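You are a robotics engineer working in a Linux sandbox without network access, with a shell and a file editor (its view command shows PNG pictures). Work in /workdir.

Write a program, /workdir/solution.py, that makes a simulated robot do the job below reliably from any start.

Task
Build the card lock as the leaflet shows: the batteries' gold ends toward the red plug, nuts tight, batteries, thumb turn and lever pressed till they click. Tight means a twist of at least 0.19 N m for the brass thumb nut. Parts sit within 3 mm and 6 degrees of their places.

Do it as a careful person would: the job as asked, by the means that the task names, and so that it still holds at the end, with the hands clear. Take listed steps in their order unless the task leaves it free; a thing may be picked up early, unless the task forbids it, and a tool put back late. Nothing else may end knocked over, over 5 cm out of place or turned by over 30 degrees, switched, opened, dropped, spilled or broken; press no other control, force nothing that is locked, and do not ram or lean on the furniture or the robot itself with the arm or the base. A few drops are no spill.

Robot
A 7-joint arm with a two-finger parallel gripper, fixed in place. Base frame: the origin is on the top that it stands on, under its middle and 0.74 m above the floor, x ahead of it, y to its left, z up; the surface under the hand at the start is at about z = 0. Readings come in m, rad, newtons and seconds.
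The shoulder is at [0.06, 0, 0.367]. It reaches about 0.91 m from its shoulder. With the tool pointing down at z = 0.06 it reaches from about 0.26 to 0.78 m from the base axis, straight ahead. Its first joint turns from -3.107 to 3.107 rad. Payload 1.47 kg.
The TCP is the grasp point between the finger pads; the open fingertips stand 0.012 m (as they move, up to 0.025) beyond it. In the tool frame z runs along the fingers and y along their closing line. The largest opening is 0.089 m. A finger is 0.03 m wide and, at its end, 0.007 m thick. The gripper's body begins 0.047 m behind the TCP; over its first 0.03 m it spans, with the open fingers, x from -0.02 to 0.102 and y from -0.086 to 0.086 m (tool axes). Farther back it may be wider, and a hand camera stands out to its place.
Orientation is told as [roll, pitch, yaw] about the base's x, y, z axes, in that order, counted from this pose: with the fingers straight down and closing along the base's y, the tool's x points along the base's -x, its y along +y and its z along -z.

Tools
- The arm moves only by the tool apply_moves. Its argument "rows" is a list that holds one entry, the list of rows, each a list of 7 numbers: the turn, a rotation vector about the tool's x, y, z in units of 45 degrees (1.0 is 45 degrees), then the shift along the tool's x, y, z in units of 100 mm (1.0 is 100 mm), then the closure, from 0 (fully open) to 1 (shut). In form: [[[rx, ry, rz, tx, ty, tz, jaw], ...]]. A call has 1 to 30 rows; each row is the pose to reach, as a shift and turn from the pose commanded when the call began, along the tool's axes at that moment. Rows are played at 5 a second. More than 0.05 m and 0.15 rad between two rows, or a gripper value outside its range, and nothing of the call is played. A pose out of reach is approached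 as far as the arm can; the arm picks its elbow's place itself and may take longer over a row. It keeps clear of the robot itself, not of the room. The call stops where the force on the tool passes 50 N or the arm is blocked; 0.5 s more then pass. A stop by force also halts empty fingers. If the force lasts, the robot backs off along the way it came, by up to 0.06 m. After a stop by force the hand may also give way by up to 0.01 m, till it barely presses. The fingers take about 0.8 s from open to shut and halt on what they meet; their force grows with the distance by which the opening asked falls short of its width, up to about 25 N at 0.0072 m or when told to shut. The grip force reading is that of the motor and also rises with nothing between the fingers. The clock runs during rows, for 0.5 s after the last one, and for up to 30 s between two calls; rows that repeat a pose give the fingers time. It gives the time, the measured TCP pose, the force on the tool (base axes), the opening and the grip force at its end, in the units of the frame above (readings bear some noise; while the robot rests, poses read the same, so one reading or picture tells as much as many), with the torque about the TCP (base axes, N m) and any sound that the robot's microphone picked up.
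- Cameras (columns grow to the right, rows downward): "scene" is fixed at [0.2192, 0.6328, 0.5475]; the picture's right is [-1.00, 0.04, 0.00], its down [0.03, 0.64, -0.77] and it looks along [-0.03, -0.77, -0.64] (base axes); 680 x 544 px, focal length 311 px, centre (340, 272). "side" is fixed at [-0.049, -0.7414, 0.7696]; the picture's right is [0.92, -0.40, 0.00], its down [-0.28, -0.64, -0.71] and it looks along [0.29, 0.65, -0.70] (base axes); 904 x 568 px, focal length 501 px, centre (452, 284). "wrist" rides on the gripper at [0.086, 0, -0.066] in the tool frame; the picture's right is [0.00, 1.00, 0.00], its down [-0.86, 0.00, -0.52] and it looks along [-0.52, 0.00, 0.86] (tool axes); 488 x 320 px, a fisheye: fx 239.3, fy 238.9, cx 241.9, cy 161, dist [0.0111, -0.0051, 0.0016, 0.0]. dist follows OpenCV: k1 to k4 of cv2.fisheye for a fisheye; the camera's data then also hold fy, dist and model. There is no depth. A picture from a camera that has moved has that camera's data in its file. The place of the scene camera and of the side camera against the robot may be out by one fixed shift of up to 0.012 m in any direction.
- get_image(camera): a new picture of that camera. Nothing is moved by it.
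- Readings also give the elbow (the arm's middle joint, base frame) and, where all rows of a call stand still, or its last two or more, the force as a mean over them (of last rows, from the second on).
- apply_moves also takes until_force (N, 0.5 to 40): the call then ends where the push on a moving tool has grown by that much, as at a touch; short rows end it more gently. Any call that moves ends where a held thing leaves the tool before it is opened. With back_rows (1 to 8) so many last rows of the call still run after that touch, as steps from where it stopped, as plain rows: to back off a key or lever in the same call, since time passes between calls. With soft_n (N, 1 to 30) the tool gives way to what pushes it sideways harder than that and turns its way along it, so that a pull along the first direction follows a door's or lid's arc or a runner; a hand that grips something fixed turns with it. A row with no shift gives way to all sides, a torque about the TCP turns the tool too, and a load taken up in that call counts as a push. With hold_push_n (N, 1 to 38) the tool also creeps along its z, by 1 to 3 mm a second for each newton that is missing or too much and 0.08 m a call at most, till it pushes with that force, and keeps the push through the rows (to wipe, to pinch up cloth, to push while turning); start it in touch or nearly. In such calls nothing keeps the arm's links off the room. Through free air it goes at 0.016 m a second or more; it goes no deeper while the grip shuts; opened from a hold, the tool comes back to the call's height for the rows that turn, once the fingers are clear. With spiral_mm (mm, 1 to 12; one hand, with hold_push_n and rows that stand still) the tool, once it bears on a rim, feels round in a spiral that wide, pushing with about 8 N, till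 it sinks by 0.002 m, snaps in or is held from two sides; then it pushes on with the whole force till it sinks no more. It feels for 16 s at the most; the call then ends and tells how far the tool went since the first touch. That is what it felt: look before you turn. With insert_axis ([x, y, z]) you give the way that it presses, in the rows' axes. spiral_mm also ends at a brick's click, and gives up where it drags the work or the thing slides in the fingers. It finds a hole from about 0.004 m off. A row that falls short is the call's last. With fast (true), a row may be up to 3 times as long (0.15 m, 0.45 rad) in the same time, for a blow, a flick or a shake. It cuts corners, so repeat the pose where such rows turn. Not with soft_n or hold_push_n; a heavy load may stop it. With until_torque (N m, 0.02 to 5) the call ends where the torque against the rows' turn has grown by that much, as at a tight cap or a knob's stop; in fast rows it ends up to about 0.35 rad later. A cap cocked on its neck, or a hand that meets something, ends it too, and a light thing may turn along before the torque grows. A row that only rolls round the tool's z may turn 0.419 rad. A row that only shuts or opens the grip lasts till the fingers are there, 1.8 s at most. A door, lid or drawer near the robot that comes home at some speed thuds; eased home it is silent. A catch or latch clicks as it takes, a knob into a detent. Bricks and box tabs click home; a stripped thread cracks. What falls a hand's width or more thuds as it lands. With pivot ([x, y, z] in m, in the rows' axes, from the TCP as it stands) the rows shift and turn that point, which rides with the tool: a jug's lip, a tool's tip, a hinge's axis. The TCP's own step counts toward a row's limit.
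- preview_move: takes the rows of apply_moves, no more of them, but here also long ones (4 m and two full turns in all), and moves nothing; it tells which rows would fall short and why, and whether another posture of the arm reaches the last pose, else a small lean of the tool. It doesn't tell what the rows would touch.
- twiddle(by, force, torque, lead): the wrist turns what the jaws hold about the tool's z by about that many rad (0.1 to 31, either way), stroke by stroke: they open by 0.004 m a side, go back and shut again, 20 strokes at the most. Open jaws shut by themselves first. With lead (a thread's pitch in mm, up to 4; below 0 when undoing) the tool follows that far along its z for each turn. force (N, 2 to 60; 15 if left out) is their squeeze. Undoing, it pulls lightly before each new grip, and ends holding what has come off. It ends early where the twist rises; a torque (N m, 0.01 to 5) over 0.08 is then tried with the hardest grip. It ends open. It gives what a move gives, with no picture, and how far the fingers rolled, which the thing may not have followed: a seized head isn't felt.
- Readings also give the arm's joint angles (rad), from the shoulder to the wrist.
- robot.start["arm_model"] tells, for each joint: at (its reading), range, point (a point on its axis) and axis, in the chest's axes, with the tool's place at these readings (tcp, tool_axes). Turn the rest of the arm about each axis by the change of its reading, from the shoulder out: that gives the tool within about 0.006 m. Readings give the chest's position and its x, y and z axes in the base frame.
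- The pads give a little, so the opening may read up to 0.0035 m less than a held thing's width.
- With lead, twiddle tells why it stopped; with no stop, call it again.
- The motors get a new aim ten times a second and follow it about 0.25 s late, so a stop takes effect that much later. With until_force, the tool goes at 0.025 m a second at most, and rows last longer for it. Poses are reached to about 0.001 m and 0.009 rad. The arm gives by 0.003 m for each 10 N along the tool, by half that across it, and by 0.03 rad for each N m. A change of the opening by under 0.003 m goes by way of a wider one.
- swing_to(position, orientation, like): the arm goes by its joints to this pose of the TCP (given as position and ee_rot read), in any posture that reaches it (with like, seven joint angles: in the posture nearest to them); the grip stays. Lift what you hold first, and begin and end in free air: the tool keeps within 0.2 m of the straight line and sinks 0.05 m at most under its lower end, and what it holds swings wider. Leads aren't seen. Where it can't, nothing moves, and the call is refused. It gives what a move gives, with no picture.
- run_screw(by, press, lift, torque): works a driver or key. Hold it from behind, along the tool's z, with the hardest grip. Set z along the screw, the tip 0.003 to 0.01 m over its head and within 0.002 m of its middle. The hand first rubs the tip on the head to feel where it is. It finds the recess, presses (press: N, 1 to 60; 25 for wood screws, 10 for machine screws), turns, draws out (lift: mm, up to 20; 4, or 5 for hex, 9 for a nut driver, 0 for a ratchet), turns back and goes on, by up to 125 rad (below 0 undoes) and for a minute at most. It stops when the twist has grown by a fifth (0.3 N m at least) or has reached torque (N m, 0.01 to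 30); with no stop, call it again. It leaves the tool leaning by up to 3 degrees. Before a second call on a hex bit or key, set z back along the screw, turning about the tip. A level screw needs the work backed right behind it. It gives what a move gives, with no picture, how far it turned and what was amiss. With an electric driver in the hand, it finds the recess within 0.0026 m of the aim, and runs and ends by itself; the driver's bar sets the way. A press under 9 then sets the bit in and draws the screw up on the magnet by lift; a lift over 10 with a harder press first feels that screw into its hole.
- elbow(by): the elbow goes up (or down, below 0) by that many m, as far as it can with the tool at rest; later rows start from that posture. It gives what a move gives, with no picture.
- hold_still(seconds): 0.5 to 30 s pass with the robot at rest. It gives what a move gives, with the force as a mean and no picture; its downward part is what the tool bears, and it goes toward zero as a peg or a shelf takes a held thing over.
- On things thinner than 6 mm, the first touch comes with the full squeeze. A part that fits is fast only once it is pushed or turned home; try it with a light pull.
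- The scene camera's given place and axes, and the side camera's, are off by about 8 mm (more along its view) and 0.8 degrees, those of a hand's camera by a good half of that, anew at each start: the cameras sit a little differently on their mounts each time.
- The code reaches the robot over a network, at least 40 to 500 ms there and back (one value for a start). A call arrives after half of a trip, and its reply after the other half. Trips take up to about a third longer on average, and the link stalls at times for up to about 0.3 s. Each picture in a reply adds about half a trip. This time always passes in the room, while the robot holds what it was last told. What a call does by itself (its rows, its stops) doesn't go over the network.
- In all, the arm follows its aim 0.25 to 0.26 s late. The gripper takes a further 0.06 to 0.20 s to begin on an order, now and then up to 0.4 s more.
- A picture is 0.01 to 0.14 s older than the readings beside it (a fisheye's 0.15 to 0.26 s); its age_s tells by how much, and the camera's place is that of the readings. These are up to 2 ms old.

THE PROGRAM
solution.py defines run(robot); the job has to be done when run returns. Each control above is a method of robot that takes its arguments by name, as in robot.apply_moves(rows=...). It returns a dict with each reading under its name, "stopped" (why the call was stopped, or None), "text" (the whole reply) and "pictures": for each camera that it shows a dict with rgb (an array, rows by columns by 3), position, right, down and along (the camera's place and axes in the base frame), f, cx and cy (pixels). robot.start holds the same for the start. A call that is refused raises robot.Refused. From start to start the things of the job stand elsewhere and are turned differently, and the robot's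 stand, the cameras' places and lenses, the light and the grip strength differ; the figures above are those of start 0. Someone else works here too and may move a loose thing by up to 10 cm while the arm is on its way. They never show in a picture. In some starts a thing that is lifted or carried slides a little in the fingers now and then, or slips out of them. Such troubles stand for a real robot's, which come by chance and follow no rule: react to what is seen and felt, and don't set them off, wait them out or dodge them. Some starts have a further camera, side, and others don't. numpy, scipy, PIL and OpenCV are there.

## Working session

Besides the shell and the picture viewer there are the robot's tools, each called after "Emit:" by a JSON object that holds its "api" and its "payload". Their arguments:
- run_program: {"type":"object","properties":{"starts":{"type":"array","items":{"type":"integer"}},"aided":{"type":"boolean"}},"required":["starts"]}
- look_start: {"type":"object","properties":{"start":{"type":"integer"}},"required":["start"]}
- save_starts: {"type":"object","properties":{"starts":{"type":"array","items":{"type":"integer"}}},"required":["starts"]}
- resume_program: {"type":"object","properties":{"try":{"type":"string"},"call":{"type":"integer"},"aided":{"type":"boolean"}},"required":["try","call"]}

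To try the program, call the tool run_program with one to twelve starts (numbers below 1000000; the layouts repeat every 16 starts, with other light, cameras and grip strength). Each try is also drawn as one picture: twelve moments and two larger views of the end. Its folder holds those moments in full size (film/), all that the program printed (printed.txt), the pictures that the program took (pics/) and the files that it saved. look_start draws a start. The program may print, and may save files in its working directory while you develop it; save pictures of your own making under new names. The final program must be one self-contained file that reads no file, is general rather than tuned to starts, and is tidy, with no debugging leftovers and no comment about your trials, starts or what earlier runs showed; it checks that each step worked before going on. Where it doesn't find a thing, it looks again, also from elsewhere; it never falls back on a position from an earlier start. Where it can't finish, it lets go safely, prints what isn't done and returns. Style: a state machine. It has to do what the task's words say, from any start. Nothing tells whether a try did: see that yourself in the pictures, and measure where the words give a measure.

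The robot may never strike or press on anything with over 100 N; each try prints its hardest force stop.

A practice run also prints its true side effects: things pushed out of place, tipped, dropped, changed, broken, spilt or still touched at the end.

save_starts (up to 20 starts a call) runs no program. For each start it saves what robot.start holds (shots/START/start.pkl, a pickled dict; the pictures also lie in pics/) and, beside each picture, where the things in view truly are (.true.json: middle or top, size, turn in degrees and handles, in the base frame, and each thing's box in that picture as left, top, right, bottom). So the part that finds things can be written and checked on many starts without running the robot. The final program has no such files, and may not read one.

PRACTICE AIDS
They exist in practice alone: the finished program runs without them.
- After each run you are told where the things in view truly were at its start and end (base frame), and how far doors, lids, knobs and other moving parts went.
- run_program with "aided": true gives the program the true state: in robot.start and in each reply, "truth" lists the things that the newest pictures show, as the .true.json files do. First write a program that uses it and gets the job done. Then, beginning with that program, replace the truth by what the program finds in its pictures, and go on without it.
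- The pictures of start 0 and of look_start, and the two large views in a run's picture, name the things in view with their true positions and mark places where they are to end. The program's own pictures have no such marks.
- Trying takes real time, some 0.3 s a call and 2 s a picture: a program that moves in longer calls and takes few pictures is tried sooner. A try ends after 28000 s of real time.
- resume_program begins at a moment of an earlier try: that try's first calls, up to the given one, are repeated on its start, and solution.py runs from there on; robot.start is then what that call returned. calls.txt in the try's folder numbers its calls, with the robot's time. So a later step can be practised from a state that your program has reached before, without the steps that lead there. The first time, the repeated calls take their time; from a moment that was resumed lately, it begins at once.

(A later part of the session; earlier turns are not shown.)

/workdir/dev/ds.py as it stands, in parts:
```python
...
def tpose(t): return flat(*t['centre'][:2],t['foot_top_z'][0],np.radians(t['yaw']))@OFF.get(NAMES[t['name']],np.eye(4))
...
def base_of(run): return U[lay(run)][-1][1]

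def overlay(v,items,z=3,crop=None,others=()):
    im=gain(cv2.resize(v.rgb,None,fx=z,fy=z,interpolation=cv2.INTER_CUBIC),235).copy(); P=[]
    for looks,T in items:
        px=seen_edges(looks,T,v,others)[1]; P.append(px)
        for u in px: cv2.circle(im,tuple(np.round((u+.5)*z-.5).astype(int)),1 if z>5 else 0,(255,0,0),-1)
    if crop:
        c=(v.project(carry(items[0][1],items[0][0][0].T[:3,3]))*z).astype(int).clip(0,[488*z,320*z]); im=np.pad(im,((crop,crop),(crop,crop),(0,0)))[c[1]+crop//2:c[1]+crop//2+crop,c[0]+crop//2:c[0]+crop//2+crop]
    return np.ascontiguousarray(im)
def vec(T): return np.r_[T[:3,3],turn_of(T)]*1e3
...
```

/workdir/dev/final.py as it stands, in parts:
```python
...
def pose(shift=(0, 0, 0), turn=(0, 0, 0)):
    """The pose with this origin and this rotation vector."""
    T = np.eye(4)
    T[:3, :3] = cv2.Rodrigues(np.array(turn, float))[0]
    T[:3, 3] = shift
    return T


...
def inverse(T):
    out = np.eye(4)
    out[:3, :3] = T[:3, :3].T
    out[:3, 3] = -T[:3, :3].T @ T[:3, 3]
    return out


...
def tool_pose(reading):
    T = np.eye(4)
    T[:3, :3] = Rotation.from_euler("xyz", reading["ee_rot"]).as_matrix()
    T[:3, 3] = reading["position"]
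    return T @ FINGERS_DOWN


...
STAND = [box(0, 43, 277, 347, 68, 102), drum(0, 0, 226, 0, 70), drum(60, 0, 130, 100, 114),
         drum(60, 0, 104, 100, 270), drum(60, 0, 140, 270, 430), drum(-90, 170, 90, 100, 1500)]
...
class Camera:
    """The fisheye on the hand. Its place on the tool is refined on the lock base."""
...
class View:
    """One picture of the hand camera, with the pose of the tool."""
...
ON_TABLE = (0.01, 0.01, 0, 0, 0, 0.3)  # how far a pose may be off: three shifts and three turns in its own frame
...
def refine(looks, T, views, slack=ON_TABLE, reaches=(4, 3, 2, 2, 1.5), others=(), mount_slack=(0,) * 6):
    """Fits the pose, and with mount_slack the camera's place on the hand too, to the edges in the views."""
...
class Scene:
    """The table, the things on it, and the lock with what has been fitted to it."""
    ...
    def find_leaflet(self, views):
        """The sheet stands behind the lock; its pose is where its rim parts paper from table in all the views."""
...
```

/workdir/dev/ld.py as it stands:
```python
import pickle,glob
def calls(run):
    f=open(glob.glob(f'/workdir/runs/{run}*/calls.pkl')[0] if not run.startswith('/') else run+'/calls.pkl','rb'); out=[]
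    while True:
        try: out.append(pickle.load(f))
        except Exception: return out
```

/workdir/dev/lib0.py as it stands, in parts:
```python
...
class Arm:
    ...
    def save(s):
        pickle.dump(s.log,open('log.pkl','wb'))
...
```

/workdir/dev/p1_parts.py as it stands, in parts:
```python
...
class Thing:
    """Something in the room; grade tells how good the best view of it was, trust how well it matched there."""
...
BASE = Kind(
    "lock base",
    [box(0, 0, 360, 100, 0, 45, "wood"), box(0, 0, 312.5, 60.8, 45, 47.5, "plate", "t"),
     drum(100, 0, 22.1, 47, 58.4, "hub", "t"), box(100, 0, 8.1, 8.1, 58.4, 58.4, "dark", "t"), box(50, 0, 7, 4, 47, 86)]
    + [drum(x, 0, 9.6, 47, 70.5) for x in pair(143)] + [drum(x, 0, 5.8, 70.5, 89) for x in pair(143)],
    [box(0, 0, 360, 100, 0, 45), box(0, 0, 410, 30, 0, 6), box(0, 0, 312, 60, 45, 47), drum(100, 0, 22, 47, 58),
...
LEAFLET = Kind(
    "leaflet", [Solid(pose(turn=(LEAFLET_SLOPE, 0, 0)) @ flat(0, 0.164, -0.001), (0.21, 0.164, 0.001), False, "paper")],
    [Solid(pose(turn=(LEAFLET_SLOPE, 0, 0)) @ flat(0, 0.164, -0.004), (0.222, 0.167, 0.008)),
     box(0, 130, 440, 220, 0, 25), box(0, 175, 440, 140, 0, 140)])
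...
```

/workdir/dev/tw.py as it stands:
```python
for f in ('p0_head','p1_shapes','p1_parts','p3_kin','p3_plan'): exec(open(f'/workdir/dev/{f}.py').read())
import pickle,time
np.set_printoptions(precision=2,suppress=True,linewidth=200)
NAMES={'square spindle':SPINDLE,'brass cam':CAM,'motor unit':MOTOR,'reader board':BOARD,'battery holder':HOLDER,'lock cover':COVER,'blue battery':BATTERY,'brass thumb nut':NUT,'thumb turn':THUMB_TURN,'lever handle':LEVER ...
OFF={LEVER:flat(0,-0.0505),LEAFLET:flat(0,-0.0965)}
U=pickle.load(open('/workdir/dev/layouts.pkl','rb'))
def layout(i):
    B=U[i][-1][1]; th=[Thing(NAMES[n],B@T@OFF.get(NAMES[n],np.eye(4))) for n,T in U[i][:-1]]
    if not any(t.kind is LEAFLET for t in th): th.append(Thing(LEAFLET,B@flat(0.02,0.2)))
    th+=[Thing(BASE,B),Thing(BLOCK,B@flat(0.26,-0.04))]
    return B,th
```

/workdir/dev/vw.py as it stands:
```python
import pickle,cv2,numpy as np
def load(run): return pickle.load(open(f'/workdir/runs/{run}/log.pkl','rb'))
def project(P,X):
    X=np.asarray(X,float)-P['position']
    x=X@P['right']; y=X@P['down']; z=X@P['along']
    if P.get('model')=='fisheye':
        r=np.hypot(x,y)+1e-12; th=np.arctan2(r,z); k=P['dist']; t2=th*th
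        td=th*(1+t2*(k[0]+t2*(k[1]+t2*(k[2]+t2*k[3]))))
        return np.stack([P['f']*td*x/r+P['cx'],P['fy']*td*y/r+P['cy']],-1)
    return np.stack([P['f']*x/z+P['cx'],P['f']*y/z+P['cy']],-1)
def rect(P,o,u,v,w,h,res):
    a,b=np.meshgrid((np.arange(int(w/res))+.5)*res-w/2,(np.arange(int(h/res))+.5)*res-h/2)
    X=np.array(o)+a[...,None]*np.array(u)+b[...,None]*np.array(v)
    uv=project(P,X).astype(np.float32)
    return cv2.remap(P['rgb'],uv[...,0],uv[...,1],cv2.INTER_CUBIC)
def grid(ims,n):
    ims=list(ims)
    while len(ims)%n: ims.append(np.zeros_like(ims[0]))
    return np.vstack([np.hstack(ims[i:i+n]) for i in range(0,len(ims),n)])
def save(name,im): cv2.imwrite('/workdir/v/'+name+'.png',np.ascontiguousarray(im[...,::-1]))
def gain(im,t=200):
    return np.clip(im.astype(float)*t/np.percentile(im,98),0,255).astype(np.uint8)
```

Emit:
{"api": "run_program", "payload": {"starts": [53,55], "aided": true}}

```text
start 53: the program ran to its end; ended at 355 s after 166 calls; force stops 0; side effects: none; picture: runs/012_start53/film.png
truly, at the start (base frame, m): square spindle middle [0.236, -0.36, 0.027], turned -90.0 degrees; brass cam middle [0.504, -0.398, 0.006], turned 23.0 degrees; motor unit middle [0.088, -0.524, 0.009], turned -66.0 degrees; reader board middle [0.507, 0.335, 0.007], turned 168.0 degrees; battery holder middle [0.238, 0.31, 0.009], turned 96.0 degrees; lock cover middle [0.407, -0.137, 0.014], turned 81.0 degrees; blue battery middle [0.243, 0.144, 0.007], turned -22.0 degrees; blue battery middle [0.151, 0.237, 0.007], turned 137.0 degrees; blue battery middle [0.465, 0.225, 0.007], turned -124.0 degrees; blue battery middle [0.162, -0.129, 0.007], turned 29.0 degrees; brass thumb nut middle [0.425, 0.096, 0.007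], turned 128.0 degrees; brass thumb nut middle [0.348, -0.615, 0.007], turned -97.0 degrees; thumb turn middle [0.099, -0.261, 0.014], turned -66.0 degrees; lever handle middle [0.219, -0.444, 0.02], turned -74.0 degrees; leaflet middle [0.587, -0.069, 0.133], turned -90.0 degrees
truly, at the end (base frame, m): square spindle middle [0.236, -0.36, 0.027], turned -90.0 degrees; brass cam middle [0.504, -0.398, 0.006], turned 23.0 degrees; motor unit middle [0.088, -0.524, 0.009], turned -66.0 degrees; reader board middle [0.507, 0.335, 0.007], turned 168.0 degrees; battery holder middle [0.238, 0.31, 0.009], turned 96.0 degrees; lock cover middle [0.407, -0.137, 0.014], turned 81.0 degrees; blue battery middle [0.243, 0.144, 0.007], turned -22.0 degrees; blue battery middle [0.151, 0.237, 0.007], turned 137.0 degrees; blue battery middle [0.465, 0.225, 0.007], turned -124.0 degrees; blue battery middle [0.162, -0.129, 0.007], turned 29.0 degrees; brass thumb nut middle [0.425, 0.096, 0.007], turned 128.0 degrees; brass thumb nut middle [0.348, -0.615, 0.007], turned -97.0 degrees; thumb turn middle [0.099, -0.261, 0.014], turned -66.0 degrees; lever handle middle [0.219, -0.444, 0.02], turned -74.0 degrees; leaflet middle [0.587, -0.069, 0.133], turned -90.0 degrees
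setback: no clear way

start 55: the program ran to its end; ended at 26 s after 19 calls; force stops 0; side effects: none; picture: runs/012_start55/film.png
truly, at the start (base frame, m): square spindle middle [0.236, -0.46, 0.027], turned -90.0 degrees; brass cam middle [0.294, -0.563, 0.006], turned 25.0 degrees; motor unit middle [0.162, -0.543, 0.009], turned -13.0 degrees; reader board middle [0.471, 0.183, 0.007], turned -163.0 degrees; battery holder middle [0.221, 0.315, 0.009], turned 97.0 degrees; lock cover middle [0.397, -0.238, 0.014], turned 95.0 degrees; blue battery middle [0.44, 0.112, 0.007], turned 158.0 degrees; blue battery middle [0.407, -0.036, 0.007], turned 130.0 degrees; blue battery middle [0.172, -0.006, 0.007], turned 58.0 degrees; blue battery middle [0.399, -0.006, 0.007], turned 1.0 degrees; brass thumb nut middle [0.533, 0.077, 0.007], turned 61.0 degrees; brass thumb nut middle [0.329, -0.665, 0.007], turned 18.0 degrees; thumb turn middle [0.127, -0.615, 0.014], turned 137.0 degrees; lever handle middle [0.115, -0.292, 0.02], turned 178.0 degrees; leaflet middle [0.572, -0.278, 0.133], turned -94.0 degrees
truly, at the end (base frame, m): square spindle middle [0.236, -0.46, 0.027], turned -90.0 degrees; brass cam middle [0.294, -0.563, 0.006], turned 25.0 degrees; motor unit middle [0.162, -0.543, 0.009], turned -13.0 degrees; reader board middle [0.471, 0.183, 0.007], turned -163.0 degrees; battery holder middle [0.221, 0.315, 0.009], turned 97.0 degrees; lock cover middle [0.397, -0.238, 0.014], turned 95.0 degrees; blue battery middle [0.44, 0.112, 0.007], turned 158.0 degrees; blue battery middle [0.407, -0.036, 0.007], turned 130.0 degrees; blue battery middle [0.172, -0.006, 0.007], turned 58.0 degrees; blue battery middle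 [0.399, -0.006, 0.007], turned 1.0 degrees; brass thumb nut middle [0.533, 0.077, 0.007], turned 61.0 degrees; brass thumb nut middle [0.329, -0.665, 0.007], turned 18.0 degrees; thumb turn middle [0.127, -0.615, 0.014], turned 137.0 degrees; lever handle middle [0.115, -0.292, 0.02], turned 178.0 degrees; leaflet middle [0.572, -0.278, 0.133], turned -94.0 degrees
setback: the lock base doesn't match its pictures
```

```bash
cd /workdir/dev && cat ../runs/012_start53/log.txt | awk '{print $2,$3,$4,$5,$6,$7,$8,$9,$10}' | uniq -c | head; cat > rp.py <<'E'
exec(open('/workdir/dev/ds.py').read())
def rviews(run):
    """views of a job run, with the job's calibrated mount; .state is the newest state record"""
    C=calls(run); cam=Camera(C[0][2]); last=C[0][2]; V=[]; st=None; n=0
    for name,kw,r,tag,_ in C[1:]:
        if name=='state': st=r; continue
        if not isinstance(r,dict): continue
        n+=1
        if 'position' in r: last=r
        if name=='get_image':
            v=View(cam,r['pictures']['wrist']['rgb'],tool_pose(last),last['grip_width']); v.tag=tag; v.index=n; v.state=st; v.width=last['grip_width']
            v.truth=[(NAMES[t['name']],tpose(t),t) for t in r.get('truth') or [] if t['name'] in NAMES]; V.append(v)
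    cam.given=cam.mount; cam.mount=st['mount']; cam.table_tone=st['tone']
    return cam,V,st
E
cat > t23.py <<'E'
exec(open('rp.py').read())
for run in ('012_start53','012_start55'):
    cam,V,st=rviews(run); print(run,len(V),vec(inverse(base_of(run))@st['base']),vec(inverse(cam.given)@cam.mount),st['tone'])
    print([(n,(T[:2,3]*1e3).round().tolist(),round(float(g),1),round(float(t),2)) for n,T,g,t in st['things']])
E
python3 t23.py
```

```text
      1 find_lock motor unit      
      1 t1 z313.3 F[-0. -0. -1.] w88.8 {'mean force': [0.07,
      1 calibrate motor unit      
    106 survey motor unit      
      1 no clear way      
012_start53 59 [ 0.01 -0.22  0.    0.    0.   -1.01] [-1.1   2.09  4.43 -2.31 -8.44  2.16] [ 0.05 -0.17  4.85]
[('tray', [356.0, 190.0], 3.6, 1.64), ('lever', [170.0, -458.0], 2.7, 1.63), ('motor unit', [88.0, -524.0], 4.2, 1.7), ("spindle's block", [235.0, -360.0], 3.5, 1.65), ('thumb turn', [99.0, -260.0], 3.7, 1.47), ('nut', [425.0, 96.0], 2.8, 1.58), ('battery', [162.0, -128.0], 3.9, 1.69), ('battery holder', [238.0, 310.0], 3.8, 1.51), ('lever', [489.0, 137.0], 1.7, 1.4), ('battery', [242.0, 143.0], 3.5, 1.71), ('motor unit', [558.0, 130.0], 1.8, 1.13), ('cam', [503.0, -398.0], 3.9, 1.71), ('reader board', [507.0, 333.0], 2.9, 1.61), ('lever', [379.0, -188.0], 2.3, 1.2), ('motor unit', [368.0, -248.0], 2.0, 1.11), ('lever', [385.0, -149.0], 2.5, 1.25), ('motor unit', [407.0, 0.0], 3.1, 1.18), ('thumb turn', [405.0, -29.0], 1.5, 1.08), ('thumb turn', [519.0, 151.0], 3.0, 1.1), ('nut', [348.0, -616.0], 4.2, 1.65), ('motor unit', [665.0, 122.0], 2.9, 1.07), ('lever', [658.0, -203.0], 2.0, 1.18), ('motor unit', [664.0, -263.0], 2.5, 1.05), ('battery', [464.0, 224.0], 2.2, 1.57), ('lever', [691.0, 274.0], 2.8, 1.13), ('motor unit', [626.0,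 130.0], 2.7, 1.04)]
012_start55 7 [1.88 8.69 0.   0.   0.   7.06] [0. 0. 0. 0. 0. 0.] [ 0.13 -0.3   4.85]
[]
```

```bash
cd /workdir/dev && cat > t23.py <<'E'
exec(open('rp.py').read())
ims=[]
for run in ('012_start53','012_start55'):
    cam,V,st=rviews(run); B=base_of(run)
    S=Scene(); S.base=Thing(BASE,B); S.find_leaflet(V[:8]); LT=[T for v in V for k,T,t in v.truth if k is LEAFLET][0]; print(vec(inverse(LT)@S.leaflet.T))
    print([(v.eye*1e3).round().tolist() for v in V[:8]])
    if '55' in run:
        ims+=[overlay(v,[(BASE.looks,B)],1) for v in V[:6]]
        for off in ((0,0,0),(0,0,.01),(0,0,-.01)):
            cam.mount=cam.given@pose(off); f=refine(BASE.looks,B,V,ON_TABLE,(12,10,8,6,4,3,2,2,1.5),STAND,(.006,)*3+(.012,)*3); print(f.match,vec(inverse(cam.given)@cam.mount),vec(inverse(B)@f.T))
    else: ims+=[V[0].rgb,V[1].rgb,V[12].rgb]
save('a',grid(ims,3))
E
python3 t23.py
```

```text
[  12.83  -84.82    0.      0.      0.   -176.  ]
[[378.0, -216.0, 406.0], [376.0, 219.0, 407.0], [212.0, -215.0, 218.0], [251.0, -252.0, 218.0], [249.0, -91.0, 218.0], [210.0, 1.0, 218.0], [246.0, 40.0, 218.0], [89.0, -550.0, 238.0]]
[-4.58  3.79  0.    0.    0.    1.81]
[[381.0, -219.0, 411.0], [381.0, 219.0, 409.0], [215.0, -312.0, 221.0], [286.0, -358.0, 220.0], [255.0, -191.0, 220.0], [215.0, -152.0, 220.0], [314.0, -52.0, 221.0]]
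0.8308686162558511 [  1.77   0.85   3.12 -10.14  -1.76   8.33] [ 0.24 -0.26  0.    0.    0.   -0.04]
0.8297116762366274 [  1.77   0.85   3.13 -10.18  -1.76   8.35] [ 0.23 -0.26  0.    0.    0.   -0.08]
0.8305397598591172 [  1.78   0.85   3.13 -10.17  -1.78   8.35] [ 0.24 -0.26  0.    0.    0.   -0.07]
```

View /workdir/v/a.png

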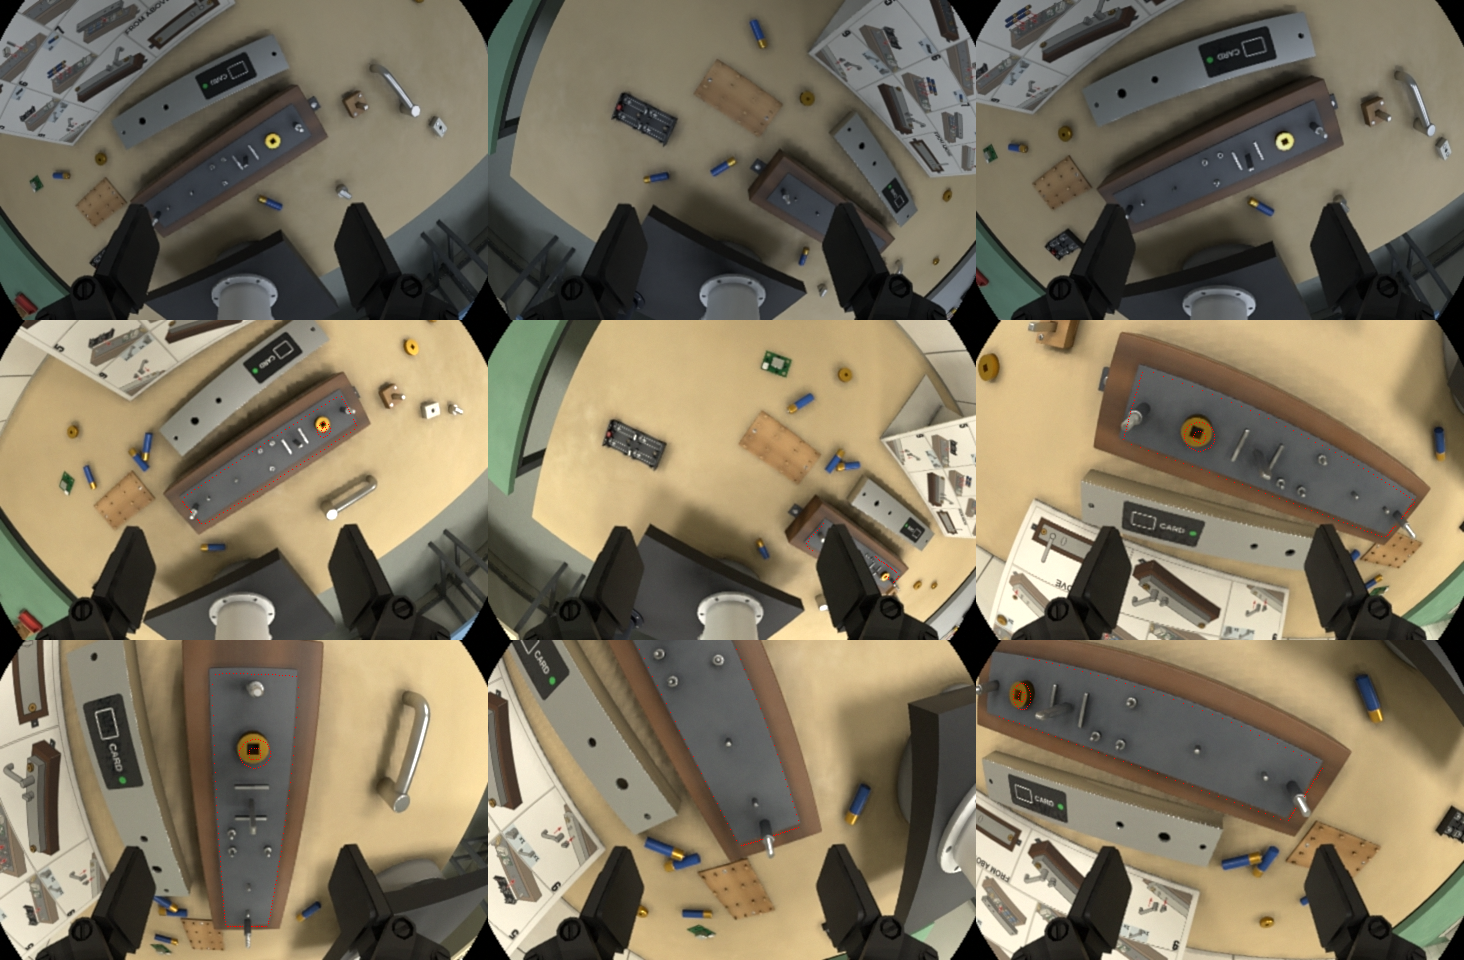

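```bash
cd /workdir && wc -l dev/p*.py && cat dev/build.sh && cat dev/p0_head.py dev/p1_shapes.py
```

```text
   76 dev/p0_head.py
  128 dev/p1_parts.py
  113 dev/p1_shapes.py
  125 dev/p2_find.py
   65 dev/p2_fit.py
  168 dev/p2_scene.py
   89 dev/p2_view.py
  192 dev/p3_kin.py
   96 dev/p3_plan.py
   72 dev/p4_arm.py
  268 dev/p5_job.py
 1392 total
cd /workdir/dev
cat p0_head.py p1_shapes.py p1_parts.py p3_kin.py p2_view.py p2_fit.py p2_find.py p2_scene.py p3_plan.py p4_arm.py p5_job.py > /workdir/dev/final.py
if [ "$1" = final ]; then cp final.py ../solution.py; else cat final.py logw.py dbg.py > ../solution.py; fi
python3 -c "import ast;ast.parse(open('/workdir/solution.py').read())"
"""Builds the card lock: a state machine that finds, fetches, fits and checks each part in the leaflet's order."""
import itertools
import re
from collections import namedtuple
from functools import cached_property

import cv2
import numpy as np
from scipy import ndimage
from scipy.sparse.csgraph import dijkstra
from scipy.spatial.transform import Rotation

MM = 1e-3
PI = np.pi
UP = np.array([0.0, 0.0, 1.0])


# ---------------------------------------------------------------- poses (4 x 4 matrices)

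def pose(shift=(0, 0, 0), turn=(0, 0, 0)):
    """The pose with this origin and this rotation vector."""
    T = np.eye(4)
    T[:3, :3] = cv2.Rodrigues(np.array(turn, float))[0]
    T[:3, 3] = shift
    return T


def flat(x, y, z=0.0, yaw=0.0):
    return pose((x, y, z), (0, 0, yaw))


def inverse(T):
    out = np.eye(4)
    out[:3, :3] = T[:3, :3].T
    out[:3, 3] = -T[:3, :3].T @ T[:3, 3]
    return out


def carry(T, points):
    return np.asarray(points) @ T[:3, :3].T + T[:3, 3]


def shifted(T, by):
    out = T.copy()
    out[:3, 3] += by
    return out


def turn_of(T):
    return Rotation.from_matrix(T[:3, :3]).as_rotvec()


def yaw_of(T):
    return np.arctan2(T[1, 0], T[0, 0])


def wrap(angle, period=2 * PI):
    return (angle + period / 2) % period - period / 2


def norm(vectors):
    return np.linalg.norm(vectors, axis=-1)


FINGERS_DOWN = np.diag([-1.0, 1.0, -1.0, 1.0])


def tool_pose(reading):
    T = np.eye(4)
    T[:3, :3] = Rotation.from_euler("xyz", reading["ee_rot"]).as_matrix()
    T[:3, 3] = reading["position"]
    return T @ FINGERS_DOWN


def angles_of(T):
    return Rotation.from_matrix((T @ FINGERS_DOWN)[:3, :3]).as_euler("xyz")


# ---------------------------------------------------------------- shapes

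CUBE = np.array(list(itertools.product((-1, 0, 1), repeat=3)))


class Solid:
    """A box, or a cylinder about its own z. `edges` names those that show in a picture: top, sides, bottom."""

    def __init__(self, T, half, is_round=False, paint=None, edges=""):
        self.T, self.back, self.half = T, inverse(T), np.array(half, float)
        self.is_round, self.paint, self.edges = is_round, paint, edges

    def placed(self, T):
        return Solid(T @ self.T, self.half, self.is_round, self.paint, self.edges)

    def distance(self, points):
        """Signed distances from its surface."""
        p = abs(carry(self.back, points))
        if self.is_round:
            d = np.stack([norm(p[..., :2]), p[..., 2]], -1) - self.half[1:]
        else:
            d = p - self.half
        return norm(np.maximum(d, 0)) + np.minimum(d.max(-1), 0)

    def entry(self, eye, points, shrink=0.0):
        """How far along the way from the eye to each point (1 at the point) it is entered; inf where it is missed."""
        half = self.half - shrink
        start = carry(self.back, eye)
        way = carry(self.back, points) - start + 1e-12
        a, b = (-half - start) / way, (half - start) / way
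        near, far = np.minimum(a, b).max(-1), np.maximum(a, b).min(-1)
        if self.is_round:
            square = (way[..., :2] ** 2).sum(-1)
            middle = -(way[..., :2] @ start[:2]) / square
            reach = middle ** 2 - (start[:2] @ start[:2] - half[0] ** 2) / square
            root = np.sqrt(np.maximum(reach, 0))
            near, far = np.maximum(near, middle - root), np.minimum(far, middle + root)
        return np.where((near < far) & (far > 0) & (half.min() > 0), near, np.inf)

    def outline(self, eye, spacing):
        """Points on the edges named, as seen from the eye, and the edges' directions there."""
        hx, hy, hz = self.half
        ex, ey, _ = carry(self.back, eye)

        def spread(half):
            count = int(np.clip(2 * half / spacing, 1, 40))
            return ((np.arange(count) + 1) / (count + 1) * 2 - 1) * half

        rows = []
        for z in [hz] * ("t" in self.edges) + [-hz] * ("b" in self.edges):
            if self.is_round:
                angles = np.linspace(0, 2 * PI, max(8, int(2 * PI * hx / spacing)), endpoint=False)
                rows += [(hx * c, hx * s, z, -s, c, 0) for c, s in zip(np.cos(angles), np.sin(angles))]
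            else:
                rows += [(x, y, z, 1, 0, 0) for y in (-hy, hy) for x in spread(hx)]
                rows += [(x, y, z, 0, 1, 0) for x in (-hx, hx) for y in spread(hy)]
        if "s" in self.edges:
            if self.is_round:
                angles = np.arctan2(ey, ex) + np.array([-1, 1]) * np.arccos(min(1, hx / np.hypot(ex, ey)))
                corners = zip(hx * np.cos(angles), hx * np.sin(angles))
            else:
                corners = [(i * hx, j * hy) for i in (-1, 1) for j in (-1, 1) if (i * ex > hx) != (j * ey > hy)]
            rows += [(x, y, z, 0, 0, 1) for x, y in corners for z in spread(hz)]
        rows = np.array(rows).reshape(-1, 6)
        return carry(self.T, rows[:, :3]), rows[:, 3:] @ self.T[:3, :3].T


def box(x, y, length, width, bottom, top, paint=None, edges=""):
    """An upright box; this and the next two take millimetres."""
    half = np.array([length, width, top - bottom]) * MM / 2
    return Solid(flat(x * MM, y * MM, (bottom + top) * MM / 2), half, False, paint, edges)


def drum(x, y, diameter, bottom, top, paint=None, edges=""):
    half = np.array([diameter, diameter, top - bottom]) * MM / 2
    return Solid(flat(x * MM, y * MM, (bottom + top) * MM / 2), half, True, paint, edges)


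def rod(begin, end, diameter, paint=None, edges=""):
    begin, end = np.array(begin) * MM, np.array(end) * MM
    length = norm(end - begin)
    turn = np.cross(UP, end - begin)
    T = pose((begin + end) / 2, turn / norm(turn) * np.arccos((end - begin)[2] / length))
    return Solid(T, (diameter * MM / 2, diameter * MM / 2, length / 2), True, paint, edges)


def placed(solids, T):
    return [solid.placed(T) for solid in solids]


def clearance(balls, solids):
    """The least gap between the solids and each set of balls (rows of x, y, z, radius)."""
    gap = np.full(balls.shape[:-2], 1.0)
    low, high = balls.reshape(-1, 4).min(0), balls.reshape(-1, 4).max(0)
    for solid in solids:
        outside = np.maximum(low[:3] - solid.T[:3, 3], solid.T[:3, 3] - high[:3]).clip(0)
        if norm(outside) < norm(solid.half) + high[3] + 0.05:
            gap = np.minimum(gap, (solid.distance(balls[..., :3]) - balls[..., 3]).min(-1))
    return gap


def hidden(points, eye, solids, shrink=0.3 * MM, depth=1.0):
    """Whether a solid lies on the way from the eye to each point, or on `depth` times that way."""
    covered = np.zeros(points.shape[:-1], bool)
    ways = (points - eye) / norm(points - eye)[..., None]
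    for solid in solids:
        centre, size = solid.T[:3, 3] - eye, norm(solid.half - shrink)
        near = ways @ centre > np.sqrt(centre @ centre - size ** 2) if norm(centre) > size else ~covered
        if near.any():
            covered[near] |= solid.entry(eye, points[near], shrink) < depth
    return covered
```

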